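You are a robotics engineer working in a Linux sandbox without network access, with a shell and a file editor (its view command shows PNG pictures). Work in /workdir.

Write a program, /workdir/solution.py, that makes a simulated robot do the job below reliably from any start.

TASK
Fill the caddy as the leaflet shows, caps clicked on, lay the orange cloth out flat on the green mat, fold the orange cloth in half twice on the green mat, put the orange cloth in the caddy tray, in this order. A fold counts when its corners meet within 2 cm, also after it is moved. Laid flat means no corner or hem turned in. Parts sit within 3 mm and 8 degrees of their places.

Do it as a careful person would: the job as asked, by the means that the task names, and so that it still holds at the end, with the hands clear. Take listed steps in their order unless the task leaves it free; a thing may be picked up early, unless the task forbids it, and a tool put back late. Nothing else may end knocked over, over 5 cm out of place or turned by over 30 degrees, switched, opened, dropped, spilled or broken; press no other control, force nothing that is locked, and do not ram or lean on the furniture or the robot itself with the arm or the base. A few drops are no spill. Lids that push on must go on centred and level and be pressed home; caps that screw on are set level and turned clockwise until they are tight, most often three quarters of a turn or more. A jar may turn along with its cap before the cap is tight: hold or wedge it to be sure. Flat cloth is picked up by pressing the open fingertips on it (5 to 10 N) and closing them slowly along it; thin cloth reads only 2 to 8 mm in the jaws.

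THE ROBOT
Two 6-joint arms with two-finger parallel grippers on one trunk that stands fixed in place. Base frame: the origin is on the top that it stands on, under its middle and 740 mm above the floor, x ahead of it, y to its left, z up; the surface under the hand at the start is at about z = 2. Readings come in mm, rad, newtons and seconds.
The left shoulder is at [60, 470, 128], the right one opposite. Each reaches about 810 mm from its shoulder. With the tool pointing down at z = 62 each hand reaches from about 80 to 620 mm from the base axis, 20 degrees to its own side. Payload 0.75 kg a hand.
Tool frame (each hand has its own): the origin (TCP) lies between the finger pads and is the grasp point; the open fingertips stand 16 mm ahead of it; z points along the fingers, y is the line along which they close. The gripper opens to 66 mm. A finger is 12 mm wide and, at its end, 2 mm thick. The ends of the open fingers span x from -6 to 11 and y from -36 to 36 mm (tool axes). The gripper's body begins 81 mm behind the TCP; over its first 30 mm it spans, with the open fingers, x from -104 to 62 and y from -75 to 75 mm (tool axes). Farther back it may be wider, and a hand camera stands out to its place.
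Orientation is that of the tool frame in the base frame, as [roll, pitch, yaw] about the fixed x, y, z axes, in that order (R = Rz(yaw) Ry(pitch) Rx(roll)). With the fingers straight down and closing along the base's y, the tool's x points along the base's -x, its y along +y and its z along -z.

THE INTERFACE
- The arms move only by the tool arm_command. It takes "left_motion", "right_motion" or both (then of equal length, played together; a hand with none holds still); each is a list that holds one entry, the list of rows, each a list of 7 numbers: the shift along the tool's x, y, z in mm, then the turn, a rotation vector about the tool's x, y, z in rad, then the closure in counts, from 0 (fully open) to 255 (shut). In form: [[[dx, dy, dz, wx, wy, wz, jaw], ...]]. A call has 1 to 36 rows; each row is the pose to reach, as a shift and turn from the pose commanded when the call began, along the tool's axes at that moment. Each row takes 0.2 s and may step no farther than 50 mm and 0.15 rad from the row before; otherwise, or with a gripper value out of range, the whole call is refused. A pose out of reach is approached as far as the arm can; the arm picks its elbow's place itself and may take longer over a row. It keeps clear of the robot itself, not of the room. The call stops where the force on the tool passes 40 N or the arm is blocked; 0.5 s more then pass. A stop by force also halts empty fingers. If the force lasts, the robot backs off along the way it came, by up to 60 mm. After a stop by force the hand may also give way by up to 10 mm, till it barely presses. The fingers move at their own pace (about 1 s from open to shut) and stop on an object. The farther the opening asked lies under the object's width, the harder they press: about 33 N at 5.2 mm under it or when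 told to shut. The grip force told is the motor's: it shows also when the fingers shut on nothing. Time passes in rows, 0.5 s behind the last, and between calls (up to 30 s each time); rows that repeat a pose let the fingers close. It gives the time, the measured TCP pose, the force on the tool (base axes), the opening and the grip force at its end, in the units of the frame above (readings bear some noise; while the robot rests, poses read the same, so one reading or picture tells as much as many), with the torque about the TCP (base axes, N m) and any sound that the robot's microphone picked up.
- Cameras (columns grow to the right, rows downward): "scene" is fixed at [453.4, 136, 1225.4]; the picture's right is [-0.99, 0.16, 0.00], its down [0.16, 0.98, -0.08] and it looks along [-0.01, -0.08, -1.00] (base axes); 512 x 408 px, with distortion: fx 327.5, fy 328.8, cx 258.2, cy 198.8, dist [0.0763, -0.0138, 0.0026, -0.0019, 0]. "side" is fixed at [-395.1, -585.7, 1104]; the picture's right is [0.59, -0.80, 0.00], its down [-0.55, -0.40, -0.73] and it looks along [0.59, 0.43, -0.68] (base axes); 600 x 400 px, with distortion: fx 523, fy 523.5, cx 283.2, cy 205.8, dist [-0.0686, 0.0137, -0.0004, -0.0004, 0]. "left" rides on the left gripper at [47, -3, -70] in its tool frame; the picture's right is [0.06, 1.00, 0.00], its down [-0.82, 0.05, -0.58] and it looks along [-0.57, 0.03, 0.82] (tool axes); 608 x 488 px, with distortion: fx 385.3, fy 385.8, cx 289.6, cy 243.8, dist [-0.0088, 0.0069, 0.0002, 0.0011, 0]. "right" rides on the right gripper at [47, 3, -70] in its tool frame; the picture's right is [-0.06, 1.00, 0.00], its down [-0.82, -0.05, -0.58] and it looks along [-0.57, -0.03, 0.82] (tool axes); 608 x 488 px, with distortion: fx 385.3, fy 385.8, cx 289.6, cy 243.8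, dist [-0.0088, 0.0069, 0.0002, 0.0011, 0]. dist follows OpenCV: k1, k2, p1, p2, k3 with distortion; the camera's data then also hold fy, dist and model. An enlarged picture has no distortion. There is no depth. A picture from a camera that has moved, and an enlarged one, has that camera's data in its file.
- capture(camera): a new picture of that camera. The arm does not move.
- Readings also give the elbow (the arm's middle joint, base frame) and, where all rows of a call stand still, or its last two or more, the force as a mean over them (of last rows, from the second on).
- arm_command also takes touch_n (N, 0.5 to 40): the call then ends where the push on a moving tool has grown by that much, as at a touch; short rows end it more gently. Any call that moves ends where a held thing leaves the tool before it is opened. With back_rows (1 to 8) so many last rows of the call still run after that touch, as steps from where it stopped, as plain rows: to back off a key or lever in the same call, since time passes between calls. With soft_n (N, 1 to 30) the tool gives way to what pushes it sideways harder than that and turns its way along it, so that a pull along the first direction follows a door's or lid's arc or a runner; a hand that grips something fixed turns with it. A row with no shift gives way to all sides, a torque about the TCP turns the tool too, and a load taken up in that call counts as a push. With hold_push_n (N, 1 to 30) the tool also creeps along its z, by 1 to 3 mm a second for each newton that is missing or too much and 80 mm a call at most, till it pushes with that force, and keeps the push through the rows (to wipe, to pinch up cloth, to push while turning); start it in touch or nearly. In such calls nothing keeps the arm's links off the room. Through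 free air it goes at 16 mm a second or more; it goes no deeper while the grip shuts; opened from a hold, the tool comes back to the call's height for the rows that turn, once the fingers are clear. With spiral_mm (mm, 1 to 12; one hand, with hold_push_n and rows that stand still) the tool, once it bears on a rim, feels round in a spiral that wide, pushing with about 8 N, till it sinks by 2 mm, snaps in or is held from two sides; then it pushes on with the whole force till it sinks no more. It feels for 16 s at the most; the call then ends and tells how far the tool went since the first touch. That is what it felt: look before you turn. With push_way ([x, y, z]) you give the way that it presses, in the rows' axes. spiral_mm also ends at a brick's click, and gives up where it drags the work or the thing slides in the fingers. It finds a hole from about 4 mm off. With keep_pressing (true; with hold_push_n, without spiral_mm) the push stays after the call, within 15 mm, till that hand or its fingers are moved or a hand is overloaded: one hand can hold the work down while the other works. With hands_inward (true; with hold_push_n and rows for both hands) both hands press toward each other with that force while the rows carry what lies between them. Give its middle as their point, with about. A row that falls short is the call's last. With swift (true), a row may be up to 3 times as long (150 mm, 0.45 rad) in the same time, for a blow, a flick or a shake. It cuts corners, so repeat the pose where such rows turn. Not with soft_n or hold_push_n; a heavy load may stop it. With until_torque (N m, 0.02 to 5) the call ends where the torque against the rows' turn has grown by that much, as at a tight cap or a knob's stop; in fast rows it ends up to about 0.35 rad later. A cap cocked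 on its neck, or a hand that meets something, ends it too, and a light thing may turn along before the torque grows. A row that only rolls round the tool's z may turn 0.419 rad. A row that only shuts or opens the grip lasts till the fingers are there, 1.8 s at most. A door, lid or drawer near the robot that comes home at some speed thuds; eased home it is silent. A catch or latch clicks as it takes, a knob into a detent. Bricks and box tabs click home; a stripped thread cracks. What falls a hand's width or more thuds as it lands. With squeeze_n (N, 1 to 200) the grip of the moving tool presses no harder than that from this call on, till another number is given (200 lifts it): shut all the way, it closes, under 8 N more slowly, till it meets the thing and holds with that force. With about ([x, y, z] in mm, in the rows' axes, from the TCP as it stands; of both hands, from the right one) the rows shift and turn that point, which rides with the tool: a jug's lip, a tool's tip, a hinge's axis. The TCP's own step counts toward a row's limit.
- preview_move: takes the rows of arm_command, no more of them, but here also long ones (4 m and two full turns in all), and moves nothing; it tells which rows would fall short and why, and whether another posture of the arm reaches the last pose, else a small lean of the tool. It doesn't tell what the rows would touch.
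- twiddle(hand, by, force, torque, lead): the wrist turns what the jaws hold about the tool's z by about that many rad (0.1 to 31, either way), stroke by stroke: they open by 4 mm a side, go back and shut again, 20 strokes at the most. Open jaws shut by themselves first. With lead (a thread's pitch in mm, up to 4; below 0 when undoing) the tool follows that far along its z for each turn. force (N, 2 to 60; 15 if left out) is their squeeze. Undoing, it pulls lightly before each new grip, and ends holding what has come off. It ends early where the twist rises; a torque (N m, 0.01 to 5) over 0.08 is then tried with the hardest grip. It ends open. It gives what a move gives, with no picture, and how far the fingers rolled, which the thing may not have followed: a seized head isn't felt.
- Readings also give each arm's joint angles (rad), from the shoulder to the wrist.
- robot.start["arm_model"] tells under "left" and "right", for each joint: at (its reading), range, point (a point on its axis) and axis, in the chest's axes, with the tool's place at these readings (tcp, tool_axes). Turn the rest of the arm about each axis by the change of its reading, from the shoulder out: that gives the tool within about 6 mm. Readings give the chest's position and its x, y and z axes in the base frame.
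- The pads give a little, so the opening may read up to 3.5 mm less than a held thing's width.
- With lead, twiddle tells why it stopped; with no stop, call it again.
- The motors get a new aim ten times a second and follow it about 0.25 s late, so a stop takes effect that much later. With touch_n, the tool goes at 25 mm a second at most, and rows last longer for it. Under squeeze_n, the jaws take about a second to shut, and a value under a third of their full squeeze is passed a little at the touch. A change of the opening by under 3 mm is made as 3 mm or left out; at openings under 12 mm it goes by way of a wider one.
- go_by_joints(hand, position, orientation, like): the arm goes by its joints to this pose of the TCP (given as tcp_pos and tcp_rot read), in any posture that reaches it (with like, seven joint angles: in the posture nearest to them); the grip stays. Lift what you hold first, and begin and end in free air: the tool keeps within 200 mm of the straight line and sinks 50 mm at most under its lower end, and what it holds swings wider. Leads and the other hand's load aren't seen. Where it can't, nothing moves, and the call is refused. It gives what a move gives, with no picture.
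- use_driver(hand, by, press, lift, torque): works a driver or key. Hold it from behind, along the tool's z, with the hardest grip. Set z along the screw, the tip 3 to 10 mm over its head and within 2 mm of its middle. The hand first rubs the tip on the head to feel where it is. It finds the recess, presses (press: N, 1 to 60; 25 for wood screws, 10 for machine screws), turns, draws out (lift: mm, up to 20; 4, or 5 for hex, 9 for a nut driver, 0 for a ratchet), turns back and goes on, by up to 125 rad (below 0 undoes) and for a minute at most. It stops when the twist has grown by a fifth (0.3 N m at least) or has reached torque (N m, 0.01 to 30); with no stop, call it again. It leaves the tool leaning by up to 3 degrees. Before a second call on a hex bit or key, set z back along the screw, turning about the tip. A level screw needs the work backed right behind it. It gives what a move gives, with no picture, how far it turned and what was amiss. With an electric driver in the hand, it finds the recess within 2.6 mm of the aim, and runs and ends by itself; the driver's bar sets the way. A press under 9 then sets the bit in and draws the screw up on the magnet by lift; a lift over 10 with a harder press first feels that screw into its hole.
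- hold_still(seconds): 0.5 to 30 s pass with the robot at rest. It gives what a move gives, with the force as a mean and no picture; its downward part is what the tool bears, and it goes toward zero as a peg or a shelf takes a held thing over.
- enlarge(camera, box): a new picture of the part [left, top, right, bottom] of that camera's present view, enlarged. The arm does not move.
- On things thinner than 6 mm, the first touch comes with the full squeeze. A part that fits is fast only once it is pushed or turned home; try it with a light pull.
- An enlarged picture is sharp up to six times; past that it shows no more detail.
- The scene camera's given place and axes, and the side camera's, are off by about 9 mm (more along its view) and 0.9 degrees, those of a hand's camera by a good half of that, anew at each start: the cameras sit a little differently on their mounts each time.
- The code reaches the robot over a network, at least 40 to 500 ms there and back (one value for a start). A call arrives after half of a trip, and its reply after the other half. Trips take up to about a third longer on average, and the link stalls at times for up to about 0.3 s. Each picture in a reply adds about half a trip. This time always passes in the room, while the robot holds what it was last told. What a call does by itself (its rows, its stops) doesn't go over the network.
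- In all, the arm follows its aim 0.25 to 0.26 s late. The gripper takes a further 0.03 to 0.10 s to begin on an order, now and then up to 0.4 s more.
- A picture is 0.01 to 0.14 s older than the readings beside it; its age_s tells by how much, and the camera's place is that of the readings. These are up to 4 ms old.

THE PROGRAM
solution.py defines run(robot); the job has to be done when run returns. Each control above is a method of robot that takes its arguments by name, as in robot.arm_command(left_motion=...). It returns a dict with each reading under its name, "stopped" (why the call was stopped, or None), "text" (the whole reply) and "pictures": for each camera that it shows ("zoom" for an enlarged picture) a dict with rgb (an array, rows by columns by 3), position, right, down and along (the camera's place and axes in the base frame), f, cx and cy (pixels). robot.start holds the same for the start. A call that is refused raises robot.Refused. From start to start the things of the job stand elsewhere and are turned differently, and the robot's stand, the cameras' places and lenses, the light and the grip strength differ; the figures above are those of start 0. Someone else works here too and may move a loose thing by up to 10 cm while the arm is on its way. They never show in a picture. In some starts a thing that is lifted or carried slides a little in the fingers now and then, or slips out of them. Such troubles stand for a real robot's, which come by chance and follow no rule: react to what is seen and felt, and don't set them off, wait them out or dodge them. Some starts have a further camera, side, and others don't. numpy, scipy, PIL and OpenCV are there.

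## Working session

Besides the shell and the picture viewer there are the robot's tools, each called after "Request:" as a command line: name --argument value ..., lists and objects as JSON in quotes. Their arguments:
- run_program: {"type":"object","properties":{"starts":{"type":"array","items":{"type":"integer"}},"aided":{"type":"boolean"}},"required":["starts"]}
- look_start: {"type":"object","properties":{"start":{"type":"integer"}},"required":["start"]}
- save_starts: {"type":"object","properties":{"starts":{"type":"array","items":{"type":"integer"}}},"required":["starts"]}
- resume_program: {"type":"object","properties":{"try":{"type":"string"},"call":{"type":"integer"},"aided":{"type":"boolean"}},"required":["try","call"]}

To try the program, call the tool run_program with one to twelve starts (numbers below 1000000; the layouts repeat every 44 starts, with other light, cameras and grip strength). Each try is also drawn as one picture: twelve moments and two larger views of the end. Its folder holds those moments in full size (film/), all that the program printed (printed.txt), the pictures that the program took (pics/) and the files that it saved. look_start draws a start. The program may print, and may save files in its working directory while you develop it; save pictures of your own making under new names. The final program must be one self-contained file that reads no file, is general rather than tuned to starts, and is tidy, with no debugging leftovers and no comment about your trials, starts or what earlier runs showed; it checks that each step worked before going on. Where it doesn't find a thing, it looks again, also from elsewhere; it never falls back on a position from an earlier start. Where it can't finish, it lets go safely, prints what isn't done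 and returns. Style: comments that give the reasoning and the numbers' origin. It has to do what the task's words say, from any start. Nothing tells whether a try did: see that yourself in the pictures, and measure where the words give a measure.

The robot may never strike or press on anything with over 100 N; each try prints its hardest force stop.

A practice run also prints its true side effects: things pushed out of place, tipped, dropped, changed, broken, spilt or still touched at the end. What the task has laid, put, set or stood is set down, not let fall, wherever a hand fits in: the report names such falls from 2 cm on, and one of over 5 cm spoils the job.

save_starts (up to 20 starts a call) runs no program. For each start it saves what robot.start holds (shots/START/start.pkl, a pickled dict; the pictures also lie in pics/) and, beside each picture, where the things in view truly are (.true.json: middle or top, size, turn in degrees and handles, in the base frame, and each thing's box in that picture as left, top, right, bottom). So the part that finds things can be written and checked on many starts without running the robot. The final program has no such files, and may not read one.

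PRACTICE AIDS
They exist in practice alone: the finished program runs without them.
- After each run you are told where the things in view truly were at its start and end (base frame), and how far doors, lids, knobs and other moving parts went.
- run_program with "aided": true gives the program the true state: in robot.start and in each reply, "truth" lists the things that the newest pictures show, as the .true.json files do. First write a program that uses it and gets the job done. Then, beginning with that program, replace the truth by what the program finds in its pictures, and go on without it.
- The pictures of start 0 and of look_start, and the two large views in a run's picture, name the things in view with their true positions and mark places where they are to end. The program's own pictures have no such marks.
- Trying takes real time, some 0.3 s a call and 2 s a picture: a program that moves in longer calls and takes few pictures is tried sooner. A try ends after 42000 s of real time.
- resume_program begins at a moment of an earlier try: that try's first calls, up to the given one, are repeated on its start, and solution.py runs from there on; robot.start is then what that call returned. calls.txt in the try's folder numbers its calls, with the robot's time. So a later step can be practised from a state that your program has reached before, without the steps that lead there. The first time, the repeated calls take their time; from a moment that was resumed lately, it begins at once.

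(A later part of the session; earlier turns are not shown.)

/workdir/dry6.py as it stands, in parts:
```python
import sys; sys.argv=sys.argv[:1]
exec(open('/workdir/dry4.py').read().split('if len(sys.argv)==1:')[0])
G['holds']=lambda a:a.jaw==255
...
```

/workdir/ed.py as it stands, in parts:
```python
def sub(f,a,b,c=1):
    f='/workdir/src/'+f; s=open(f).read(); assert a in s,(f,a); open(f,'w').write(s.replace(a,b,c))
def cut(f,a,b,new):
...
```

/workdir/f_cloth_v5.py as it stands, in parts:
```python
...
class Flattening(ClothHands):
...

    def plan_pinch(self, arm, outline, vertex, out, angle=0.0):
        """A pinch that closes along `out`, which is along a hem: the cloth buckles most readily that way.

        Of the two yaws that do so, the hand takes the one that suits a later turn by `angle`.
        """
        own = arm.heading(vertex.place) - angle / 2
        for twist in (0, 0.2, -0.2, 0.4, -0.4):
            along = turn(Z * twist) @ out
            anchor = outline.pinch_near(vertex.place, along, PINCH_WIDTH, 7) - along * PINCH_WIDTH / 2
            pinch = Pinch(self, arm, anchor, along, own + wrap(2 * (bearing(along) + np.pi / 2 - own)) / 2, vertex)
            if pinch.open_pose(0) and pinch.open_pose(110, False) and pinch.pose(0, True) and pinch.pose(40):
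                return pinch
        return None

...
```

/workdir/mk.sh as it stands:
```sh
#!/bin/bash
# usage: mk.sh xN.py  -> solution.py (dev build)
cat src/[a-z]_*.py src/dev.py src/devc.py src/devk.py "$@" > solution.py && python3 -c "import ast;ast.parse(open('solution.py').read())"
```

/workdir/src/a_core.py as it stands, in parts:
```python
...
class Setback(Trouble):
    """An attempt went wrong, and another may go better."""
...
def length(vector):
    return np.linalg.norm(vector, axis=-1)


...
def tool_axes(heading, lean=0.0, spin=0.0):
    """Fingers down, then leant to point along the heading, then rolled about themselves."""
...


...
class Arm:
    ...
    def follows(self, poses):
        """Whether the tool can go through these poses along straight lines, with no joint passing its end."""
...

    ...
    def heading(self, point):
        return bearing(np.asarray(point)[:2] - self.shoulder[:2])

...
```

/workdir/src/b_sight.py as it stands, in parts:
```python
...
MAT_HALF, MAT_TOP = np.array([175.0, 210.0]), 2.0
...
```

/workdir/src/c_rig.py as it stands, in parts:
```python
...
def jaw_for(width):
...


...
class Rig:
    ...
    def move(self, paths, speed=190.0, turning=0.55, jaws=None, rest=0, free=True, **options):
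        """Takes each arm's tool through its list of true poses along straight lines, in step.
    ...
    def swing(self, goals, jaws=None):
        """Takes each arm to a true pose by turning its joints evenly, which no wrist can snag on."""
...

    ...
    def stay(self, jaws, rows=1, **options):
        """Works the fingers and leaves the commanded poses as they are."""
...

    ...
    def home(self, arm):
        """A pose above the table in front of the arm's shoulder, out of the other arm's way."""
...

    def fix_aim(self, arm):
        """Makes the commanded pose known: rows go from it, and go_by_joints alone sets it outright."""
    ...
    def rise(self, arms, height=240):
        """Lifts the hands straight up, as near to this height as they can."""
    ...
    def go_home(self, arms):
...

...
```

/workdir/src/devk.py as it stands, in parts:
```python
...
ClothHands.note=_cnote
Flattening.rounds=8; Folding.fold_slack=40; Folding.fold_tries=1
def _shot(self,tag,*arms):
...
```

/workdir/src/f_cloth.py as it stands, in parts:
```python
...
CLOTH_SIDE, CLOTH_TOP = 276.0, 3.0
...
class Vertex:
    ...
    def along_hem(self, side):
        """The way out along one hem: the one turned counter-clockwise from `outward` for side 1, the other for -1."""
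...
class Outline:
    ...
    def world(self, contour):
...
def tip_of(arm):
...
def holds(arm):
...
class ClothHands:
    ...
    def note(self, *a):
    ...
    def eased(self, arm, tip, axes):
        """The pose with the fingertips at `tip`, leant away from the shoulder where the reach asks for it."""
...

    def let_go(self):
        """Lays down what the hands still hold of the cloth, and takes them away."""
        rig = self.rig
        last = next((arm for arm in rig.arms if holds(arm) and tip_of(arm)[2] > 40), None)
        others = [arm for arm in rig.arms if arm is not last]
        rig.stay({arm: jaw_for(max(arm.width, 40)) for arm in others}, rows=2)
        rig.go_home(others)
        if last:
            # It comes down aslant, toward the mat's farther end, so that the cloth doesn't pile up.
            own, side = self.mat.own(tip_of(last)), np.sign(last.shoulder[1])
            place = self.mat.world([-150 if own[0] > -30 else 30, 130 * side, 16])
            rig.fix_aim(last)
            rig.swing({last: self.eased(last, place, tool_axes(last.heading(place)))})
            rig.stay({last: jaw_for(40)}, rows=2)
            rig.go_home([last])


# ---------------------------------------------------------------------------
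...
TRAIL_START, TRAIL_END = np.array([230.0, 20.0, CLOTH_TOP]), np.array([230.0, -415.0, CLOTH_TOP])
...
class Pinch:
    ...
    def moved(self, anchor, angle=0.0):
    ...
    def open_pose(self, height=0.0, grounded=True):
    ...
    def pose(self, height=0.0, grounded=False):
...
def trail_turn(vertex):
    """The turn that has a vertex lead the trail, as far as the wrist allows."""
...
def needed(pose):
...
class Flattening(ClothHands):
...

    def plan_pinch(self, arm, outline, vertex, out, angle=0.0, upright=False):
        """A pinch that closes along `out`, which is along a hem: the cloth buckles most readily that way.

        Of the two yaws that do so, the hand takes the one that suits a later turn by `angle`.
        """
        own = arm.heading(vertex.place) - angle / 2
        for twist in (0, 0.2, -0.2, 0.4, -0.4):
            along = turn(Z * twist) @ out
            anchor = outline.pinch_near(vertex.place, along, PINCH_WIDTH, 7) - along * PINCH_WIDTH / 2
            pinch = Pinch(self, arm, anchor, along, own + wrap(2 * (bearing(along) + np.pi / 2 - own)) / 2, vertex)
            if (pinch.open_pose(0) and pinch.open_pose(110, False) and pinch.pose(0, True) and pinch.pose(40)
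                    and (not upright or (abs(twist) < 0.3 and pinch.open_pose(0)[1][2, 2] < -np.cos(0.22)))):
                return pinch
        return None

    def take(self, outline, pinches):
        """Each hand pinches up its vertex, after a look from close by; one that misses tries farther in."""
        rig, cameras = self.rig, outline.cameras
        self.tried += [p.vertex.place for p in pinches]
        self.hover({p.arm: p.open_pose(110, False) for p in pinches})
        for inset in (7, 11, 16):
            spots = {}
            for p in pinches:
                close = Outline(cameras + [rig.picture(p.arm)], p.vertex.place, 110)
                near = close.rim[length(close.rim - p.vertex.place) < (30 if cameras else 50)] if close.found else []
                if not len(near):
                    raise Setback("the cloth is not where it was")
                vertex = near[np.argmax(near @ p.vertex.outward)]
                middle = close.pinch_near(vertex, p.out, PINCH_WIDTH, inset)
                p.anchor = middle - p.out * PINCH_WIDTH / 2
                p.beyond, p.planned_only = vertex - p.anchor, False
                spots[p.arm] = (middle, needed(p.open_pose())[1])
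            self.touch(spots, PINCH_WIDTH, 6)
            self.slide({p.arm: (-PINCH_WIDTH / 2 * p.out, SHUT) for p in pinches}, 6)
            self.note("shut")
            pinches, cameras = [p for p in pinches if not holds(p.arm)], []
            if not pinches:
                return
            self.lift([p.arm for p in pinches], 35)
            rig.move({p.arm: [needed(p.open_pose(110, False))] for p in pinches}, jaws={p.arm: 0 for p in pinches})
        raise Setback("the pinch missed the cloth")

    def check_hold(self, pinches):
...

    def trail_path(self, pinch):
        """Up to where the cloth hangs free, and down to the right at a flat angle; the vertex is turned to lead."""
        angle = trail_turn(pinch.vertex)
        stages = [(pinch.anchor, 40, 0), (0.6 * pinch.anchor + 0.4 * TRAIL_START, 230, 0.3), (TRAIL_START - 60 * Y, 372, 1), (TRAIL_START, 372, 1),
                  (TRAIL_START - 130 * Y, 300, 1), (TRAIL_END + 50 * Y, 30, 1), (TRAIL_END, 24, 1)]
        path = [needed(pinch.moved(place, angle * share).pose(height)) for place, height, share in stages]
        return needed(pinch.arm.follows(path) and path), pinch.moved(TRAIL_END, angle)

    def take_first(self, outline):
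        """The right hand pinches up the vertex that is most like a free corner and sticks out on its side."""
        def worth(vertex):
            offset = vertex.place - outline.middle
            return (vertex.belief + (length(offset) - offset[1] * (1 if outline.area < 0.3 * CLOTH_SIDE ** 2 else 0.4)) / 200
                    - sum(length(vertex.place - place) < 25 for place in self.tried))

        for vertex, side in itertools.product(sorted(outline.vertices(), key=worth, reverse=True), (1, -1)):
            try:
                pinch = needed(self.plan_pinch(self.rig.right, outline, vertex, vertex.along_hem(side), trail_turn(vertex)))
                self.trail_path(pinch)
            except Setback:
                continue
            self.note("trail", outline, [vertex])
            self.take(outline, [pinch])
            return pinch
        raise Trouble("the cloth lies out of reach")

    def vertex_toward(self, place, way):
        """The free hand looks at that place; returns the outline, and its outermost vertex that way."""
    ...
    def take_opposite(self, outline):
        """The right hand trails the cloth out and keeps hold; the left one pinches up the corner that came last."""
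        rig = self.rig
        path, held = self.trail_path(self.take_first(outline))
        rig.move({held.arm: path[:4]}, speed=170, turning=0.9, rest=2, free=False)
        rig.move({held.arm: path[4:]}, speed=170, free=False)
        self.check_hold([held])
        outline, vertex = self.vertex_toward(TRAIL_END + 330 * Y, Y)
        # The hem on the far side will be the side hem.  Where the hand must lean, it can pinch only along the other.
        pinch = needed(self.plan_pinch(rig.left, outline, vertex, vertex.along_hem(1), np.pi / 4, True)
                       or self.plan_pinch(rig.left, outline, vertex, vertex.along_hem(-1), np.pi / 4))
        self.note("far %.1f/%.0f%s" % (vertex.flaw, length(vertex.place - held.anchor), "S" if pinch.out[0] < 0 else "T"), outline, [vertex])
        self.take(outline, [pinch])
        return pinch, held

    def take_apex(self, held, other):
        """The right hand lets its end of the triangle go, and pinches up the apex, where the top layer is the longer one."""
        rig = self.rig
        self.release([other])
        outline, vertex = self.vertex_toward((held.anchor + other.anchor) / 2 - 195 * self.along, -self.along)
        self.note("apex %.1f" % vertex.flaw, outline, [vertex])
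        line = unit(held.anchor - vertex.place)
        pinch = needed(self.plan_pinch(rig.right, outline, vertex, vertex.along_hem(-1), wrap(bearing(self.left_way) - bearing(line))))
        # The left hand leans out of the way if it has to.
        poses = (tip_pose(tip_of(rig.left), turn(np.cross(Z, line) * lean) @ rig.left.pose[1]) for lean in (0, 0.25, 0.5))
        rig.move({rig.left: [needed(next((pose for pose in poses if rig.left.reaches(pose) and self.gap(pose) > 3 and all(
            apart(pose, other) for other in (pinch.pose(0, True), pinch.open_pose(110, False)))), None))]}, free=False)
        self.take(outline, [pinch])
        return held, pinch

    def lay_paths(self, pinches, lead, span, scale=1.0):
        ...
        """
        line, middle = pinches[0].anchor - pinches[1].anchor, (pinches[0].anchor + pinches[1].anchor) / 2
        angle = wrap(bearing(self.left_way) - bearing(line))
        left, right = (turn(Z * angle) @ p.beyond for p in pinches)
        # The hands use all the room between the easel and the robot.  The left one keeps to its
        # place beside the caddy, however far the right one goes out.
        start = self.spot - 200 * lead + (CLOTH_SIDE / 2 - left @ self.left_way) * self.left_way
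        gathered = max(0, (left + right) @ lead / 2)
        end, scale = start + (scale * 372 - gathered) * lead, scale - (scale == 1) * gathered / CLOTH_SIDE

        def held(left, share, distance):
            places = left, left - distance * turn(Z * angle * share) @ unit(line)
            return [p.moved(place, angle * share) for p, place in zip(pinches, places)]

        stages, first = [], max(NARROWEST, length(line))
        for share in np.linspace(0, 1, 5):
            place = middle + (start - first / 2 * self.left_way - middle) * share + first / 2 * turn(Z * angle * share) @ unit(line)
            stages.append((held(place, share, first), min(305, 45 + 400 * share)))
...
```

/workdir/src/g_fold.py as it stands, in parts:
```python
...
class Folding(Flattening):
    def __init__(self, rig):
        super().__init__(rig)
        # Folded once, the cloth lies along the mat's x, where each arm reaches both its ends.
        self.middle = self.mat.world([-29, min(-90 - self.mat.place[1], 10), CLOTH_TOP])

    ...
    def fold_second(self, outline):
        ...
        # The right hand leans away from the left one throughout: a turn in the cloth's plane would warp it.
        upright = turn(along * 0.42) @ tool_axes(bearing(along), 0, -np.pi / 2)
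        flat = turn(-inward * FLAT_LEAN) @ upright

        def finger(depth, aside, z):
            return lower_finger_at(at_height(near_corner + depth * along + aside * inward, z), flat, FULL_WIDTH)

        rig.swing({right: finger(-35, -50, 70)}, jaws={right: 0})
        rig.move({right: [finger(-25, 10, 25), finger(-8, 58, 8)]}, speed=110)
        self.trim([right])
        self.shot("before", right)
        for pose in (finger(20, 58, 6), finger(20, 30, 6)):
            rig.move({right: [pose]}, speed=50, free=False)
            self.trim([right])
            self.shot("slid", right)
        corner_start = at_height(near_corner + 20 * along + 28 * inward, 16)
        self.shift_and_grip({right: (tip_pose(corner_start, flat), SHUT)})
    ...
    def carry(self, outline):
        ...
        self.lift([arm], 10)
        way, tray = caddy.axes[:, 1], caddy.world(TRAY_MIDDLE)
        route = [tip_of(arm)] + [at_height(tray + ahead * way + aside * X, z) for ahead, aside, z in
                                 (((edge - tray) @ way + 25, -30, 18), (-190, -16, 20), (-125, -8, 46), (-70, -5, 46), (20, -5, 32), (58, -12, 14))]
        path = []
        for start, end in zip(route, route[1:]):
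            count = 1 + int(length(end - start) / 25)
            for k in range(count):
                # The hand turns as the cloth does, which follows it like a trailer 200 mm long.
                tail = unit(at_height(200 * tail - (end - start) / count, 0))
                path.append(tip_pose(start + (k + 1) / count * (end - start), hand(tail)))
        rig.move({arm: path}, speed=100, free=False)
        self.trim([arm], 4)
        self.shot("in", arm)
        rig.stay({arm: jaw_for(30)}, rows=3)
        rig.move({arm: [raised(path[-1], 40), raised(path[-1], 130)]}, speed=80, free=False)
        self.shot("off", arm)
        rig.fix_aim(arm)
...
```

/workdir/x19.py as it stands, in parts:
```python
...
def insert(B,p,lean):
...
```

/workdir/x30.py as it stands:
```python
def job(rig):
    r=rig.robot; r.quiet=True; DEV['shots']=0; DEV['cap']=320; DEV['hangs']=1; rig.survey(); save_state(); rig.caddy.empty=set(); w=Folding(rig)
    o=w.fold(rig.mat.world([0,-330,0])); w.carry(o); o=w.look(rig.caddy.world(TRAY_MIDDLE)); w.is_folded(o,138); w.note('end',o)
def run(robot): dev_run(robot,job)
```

```bash
cd /workdir; cp src/f_cloth.py f_cloth_v6.py; cat > /tmp/e.py <<'EOF'
import sys; sys.path.insert(0,'/workdir')
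from ed import *
f='f_cloth.py'
cut(f,'    def let_go(self):\n        """Lays down what','\n\n# -----','''    def let_go(self):
        """Leaves what the hands still hold of the cloth on the mat, and takes them away."""
        rig = self.rig
        last = next((arm for arm in rig.arms if holds(arm) and np.any(np.abs(self.mat.own(tip_of(arm))) > [*MAT_HALF, 40])), None)
        others = [arm for arm in rig.arms if arm is not last]
        rig.stay({arm: jaw_for(max(arm.width, 50)) for arm in others}, rows=2)
        rig.go_home(others)
        if last:
            # It comes down aslant, toward the hand's own side, so that the cloth doesn't pile up.
            rig.rise([last])
            rig.fix_aim(last)
            for own in ([-70, -60, 300], [-40, 130, 16]):
                place = self.mat.world(own * np.array([1, np.sign(last.shoulder[1]), 1]))
                rig.swing({last: self.eased(last, place, tool_axes(last.heading(place)))})
            rig.stay({last: jaw_for(50)}, rows=2)
            rig.go_home([last])
''')
sub(f,'< (30 if cameras else 50)] if close.found','< 48] if close.found')
cut(f,'    def trail_path(self, pinch):','    def take_first(','''    def trail_path(self, pinch, angle, scale=1.0):
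        """Up to where the cloth hangs free, and down to the right at a flat angle; `scale` is for a cloth that hangs short."""
        way = scale * (TRAIL_END - TRAIL_START)
        stages = [(pinch.anchor, 40, 0), (0.6 * pinch.anchor + 0.4 * TRAIL_START, 230, 0.3), (TRAIL_START - 60 * Y, 372 * scale, 1),
                  (TRAIL_START, 372 * scale, 1), (TRAIL_START + 0.3 * way, 300 * scale, 1), (TRAIL_START + 0.88 * way, 30, 1), (TRAIL_START + way, 24, 1)]
        path = [needed(pinch.moved(place, angle * share).pose(height)) for place, height, share in stages]
        return needed(pinch.arm.follows(path) and path), pinch.moved(TRAIL_START + way, angle)

''')
sub(f,'                self.trail_path(pinch)\n','                self.trail_path(pinch, trail_turn(vertex))\n')
cut(f,'        path, held = self.trail_path(self.take_first(outline))','    def take_apex(','''        held = self.take_first(outline)
        angle, scale = trail_turn(held.vertex), 1.0
        for _ in range(3):
            path, held = self.trail_path(held, angle, scale)
            rig.move({held.arm: path[:4]}, speed=170, turning=0.9, rest=2, free=False)
            rig.move({held.arm: path[4:]}, speed=170, free=False)
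            self.check_hold([held])
            outline, vertex = self.vertex_toward(held.anchor + 330 * scale * Y, Y)
            pinch = next(filter(None, (self.plan_pinch(rig.left, outline, vertex, vertex.along_hem(side), np.pi / 4) for side in (-1, 1))), None)
            self.note("far %.1f/%.0f%s" % (vertex.flaw, length(vertex.place - held.anchor), "-" if not pinch else "S" if pinch.out[0] < 0 else "T"), outline, [vertex])
            if pinch:
                self.take(outline, [pinch])
                return pinch, held
            # A cloth that hung short has ended beyond the left hand's reach, so it is trailed again, less far.
            angle, scale = 0, np.clip((length(vertex.place - held.anchor) + 10) / 372, 0.65, scale - 0.05)
            rig.swing({rig.left: rig.home(rig.left)})
        raise Setback("the far corner is out of reach")

''')
sub(f,'''- 195 * self.along, -self.along)''','''- 195 * self.along, 0.5 * self.left_way - self.along)''')
sub(f,'''out, angle=0.0, upright=False):''','''out, angle=0.0):''')
sub(f,'''            if (pinch.open_pose(0) and pinch.open_pose(110, False) and pinch.pose(0, True) and pinch.pose(40)
                    and (not upright or (abs(twist) < 0.3 and pinch.open_pose(0)[1][2, 2] < -np.cos(0.22)))):''','''            if pinch.open_pose(0) and pinch.open_pose(110, False) and pinch.pose(0, True) and pinch.pose(40):''')
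sub(f,'''        end, scale = start + (scale * 372 - gathered) * lead, scale - (scale == 1) * gathered / CLOTH_SIDE
''','''        end, scale = start + (scale * 372 - gathered) * lead, min(scale, 1 - gathered / CLOTH_SIDE)
''')
g='g_fold.py'
sub(g,'self.mat.world([-29,','self.mat.world([-22,')
sub(g,'finger(-8, 58, 8)]','finger(-8, 58, 9)]')
sub(g,'trailer 200 mm long','trailer 150 mm long'); sub(g,'200 * tail - (end','150 * tail - (end')
sub('devk.py','Flattening.rounds=8; Folding.fold_slack=40; Folding.fold_tries=1','Flattening.rounds=12; Folding.fold_slack=40; Folding.fold_tries=1')
EOF
python3 /tmp/e.py; sed -i "s/DEV\['shots'\]=0; DEV\['cap'\]=320; DEV\['hangs'\]=1/DEV['shots']=1; DEV['cap']=400; DEV['hangs']=0/" x30.py; ./mk.sh x30.py; cat dry6.py | head -80
```

```text
import sys; sys.argv=sys.argv[:1]
exec(open('/workdir/dry4.py').read().split('if len(sys.argv)==1:')[0])
G['holds']=lambda a:a.jaw==255
def poly(*K):
    K=[at_height(k,3) for k in K]; K.append(K[0]); return np.vstack([np.linspace(K[k],K[k+1],30) for k in range(len(K)-1)])
def note2(s,tag,o=None,pair=()):
    S['tag']=tag[:12]
    if tag=='shut': print('    shut',[(a.name[0],tip_of(a)[:2].round().tolist(),'lean %.2f'%np.arccos(-a.pose[1][2,2]),'q5 %.1f'%a.q[5]) for a in s.rig.arms if a.jaw==255])
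ClothHands.note=note2
_lk=ClothHands.look
def look(s,around,d=470,whole=True):
    if not whole:
        if holds(s.rig.right) or s.rig.right.jaw==255 and s.rig.left.jaw!=255:
            t=tip_of(s.rig.right); c=t+[S['dx'],S['L'],0]; S['poly']=poly(t,c+[-90,-90,0],c,c+[90,-90,0])
        else:
            l,r=tip_of(s.rig.left),tip_of(s.rig.right); S['poly']=poly(l+30*Y,(l+r)/2-200*X+S['dx']*Y,r-30*Y)
    return _lk(s,around,d,whole)
ClothHands.look=look
for my in (-40,-90,-140):
  for hx,hy,a,dx,L in ((330,-400,0,0,350),(280,-457,.6,55,330),(420,-345,-.6,-25,355)):
    rig,w=make(my); S['dx']=dx; S['L']=L; print(my,hx,hy); c=np.array([hx,hy,0.]); R=turn(Z*a)
    S['poly']=poly(*(c+R@np.array(v,float) for v in ((30,-100,0),(70,-40,0),(60,80,0),(-50,90,0),(-30,-60,0)))); S['C']=S['poly'][:120:30]; o=w.look(c)
    attempt('open',lambda:w.open_up(o))
    if dx==0:
      for a in rig.arms: a.jaw=0
      for ddx,aa in ((0,0),(18,.12),(-18,-.12)):
        S['poly']=rect(w.spot+ddx*X,level(aa),276,276); S['C']=S['poly'][:120:30]; o=w.look(w.spot); w.tried=[]; attempt('again',lambda:print('  again',w.lay_again(o)))
```

```bash
cd /workdir; sed -i 's/(280,-457,.6,55,330),(420,-345,-.6,-25,355))/(280,-457,.6,55,330),(420,-345,-.6,-25,280))/' dry6.py; timeout 550 python3 dry6.py 2>&1 | cut -c1-220 | head -60
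```

```text
-40 330 -400
    shut [('r', [346.0, -475.0], 'lean 0.00', 'q5 -0.9')]
    shut [('l', [221.0, -91.0], 'lean 0.05', 'q5 -0.5'), ('r', [230.0, -415.0], 'lean 0.00', 'q5 -0.4')]
    shut [('l', [412.0, 48.0], 'lean 0.00', 'q5 -0.0'), ('r', [239.0, -133.0], 'lean 0.00', 'q5 0.3')]
    shut [('l', [241.0, 70.0], 'lean 0.00', 'q5 0.4'), ('r', [242.0, -181.0], 'lean 0.00', 'q5 -0.6')]
  again True
    shut [('l', [470.0, 84.0], 'lean 0.00', 'q5 0.7'), ('r', [498.0, -160.0], 'lean 0.35', 'q5 -0.9')]
  again True
    shut [('l', [464.0, 57.0], 'lean 0.05', 'q5 0.9'), ('r', [433.0, -193.0], 'lean 0.00', 'q5 -0.8')]
  again True
-40 280 -457
    shut [('r', [337.0, -509.0], 'lean 0.00', 'q5 -1.8')]
    shut [('l', [278.0, -112.0], 'lean 0.25', 'q5 -0.5'), ('r', [230.0, -415.0], 'lean 0.00', 'q5 -0.5')]
    shut [('l', [413.0, 42.0], 'lean 0.00', 'q5 -0.2'), ('r', [238.0, -91.0], 'lean 0.00', 'q5 0.4')]
-40 420 -345
    shut [('r', [391.0, -415.0], 'lean 0.00', 'q5 -0.2')]
    shut [('l', [197.0, -162.0], 'lean 0.40', 'q5 -0.7'), ('r', [230.0, -415.0], 'lean 0.00', 'q5 -0.5')]
    shut [('l', [413.0, 49.0], 'lean 0.00', 'q5 0.1'), ('r', [240.0, -159.0], 'lean 0.00', 'q5 0.2')]
-90 330 -400
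    shut [('r', [346.0, -475.0], 'lean 0.00', 'q5 -0.9')]
    shut [('l', [221.0, -91.0], 'lean 0.05', 'q5 -0.5'), ('r', [230.0, -415.0], 'lean 0.00', 'q5 -0.4')]
    shut [('l', [412.0, 48.0], 'lean 0.00', 'q5 -0.0'), ('r', [239.0, -133.0], 'lean 0.00', 'q5 0.3')]
    shut [('l', [241.0, 70.0], 'lean 0.00', 'q5 0.4'), ('r', [242.0, -181.0], 'lean 0.00', 'q5 -0.6')]
  again True
    shut [('l', [244.0, 56.0], 'lean 0.00', 'q5 0.3'), ('r', [275.0, -192.0], 'lean 0.00', 'q5 -0.8')]
  again True
    shut [('l', [464.0, 57.0], 'lean 0.05', 'q5 0.9'), ('r', [433.0, -193.0], 'lean 0.00', 'q5 -0.8')]
  again True
-90 280 -457
    shut [('r', [337.0, -509.0], 'lean 0.00', 'q5 -1.8')]
    shut [('l', [278.0, -112.0], 'lean 0.25', 'q5 -0.5'), ('r', [230.0, -415.0], 'lean 0.00', 'q5 -0.5')]
    shut [('l', [413.0, 42.0], 'lean 0.00', 'q5 -0.2'), ('r', [238.0, -91.0], 'lean 0.00', 'q5 0.4')]
-90 420 -345
    shut [('r', [391.0, -415.0], 'lean 0.00', 'q5 -0.2')]
    shut [('l', [197.0, -162.0], 'lean 0.40', 'q5 -0.7'), ('r', [230.0, -415.0], 'lean 0.00', 'q5 -0.5')]
    shut [('l', [413.0, 49.0], 'lean 0.00', 'q5 0.1'), ('r', [240.0, -159.0], 'lean 0.00', 'q5 0.2')]
-140 330 -400
    shut [('r', [346.0, -475.0], 'lean 0.00', 'q5 -0.9')]
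    shut [('l', [221.0, -91.0], 'lean 0.05', 'q5 -0.5'), ('r', [230.0, -415.0], 'lean 0.00', 'q5 -0.4')]
    shut [('l', [412.0, 21.0], 'lean 0.00', 'q5 -0.0'), ('r', [238.0, -159.0], 'lean 0.00', 'q5 0.3')]
    shut [('l', [242.0, 43.0], 'lean 0.00', 'q5 0.4'), ('r', [241.0, -207.0], 'lean 0.00', 'q5 -0.5')]
  again True
    shut [('l', [246.0, 29.0], 'lean 0.00', 'q5 0.3'), ('r', [274.0, -218.0], 'lean 0.00', 'q5 -0.8')]
  again True
    shut [('l', [238.0, 55.0], 'lean 0.00', 'q5 0.6'), ('r', [208.0, -194.0], 'lean 0.00', 'q5 -0.4')]
  again True
-140 280 -457
    shut [('r', [337.0, -509.0], 'lean 0.00', 'q5 -1.8')]
    shut [('l', [278.0, -112.0], 'lean 0.25', 'q5 -0.5'), ('r', [230.0, -415.0], 'lean 0.00', 'q5 -0.5')]
    shut [('l', [413.0, 15.0], 'lean 0.05', 'q5 -0.2'), ('r', [238.0, -119.0], 'lean 0.00', 'q5 0.4')]
-140 420 -345
    shut [('r', [391.0, -415.0], 'lean 0.00', 'q5 -0.2')]
    shut [('l', [197.0, -162.0], 'lean 0.40', 'q5 -0.7'), ('r', [230.0, -415.0], 'lean 0.00', 'q5 -0.5')]
    shut [('l', [413.0, 22.0], 'lean 0.00', 'q5 0.1'), ('r', [240.0, -186.0], 'lean 0.00', 'q5 0.2')]
```

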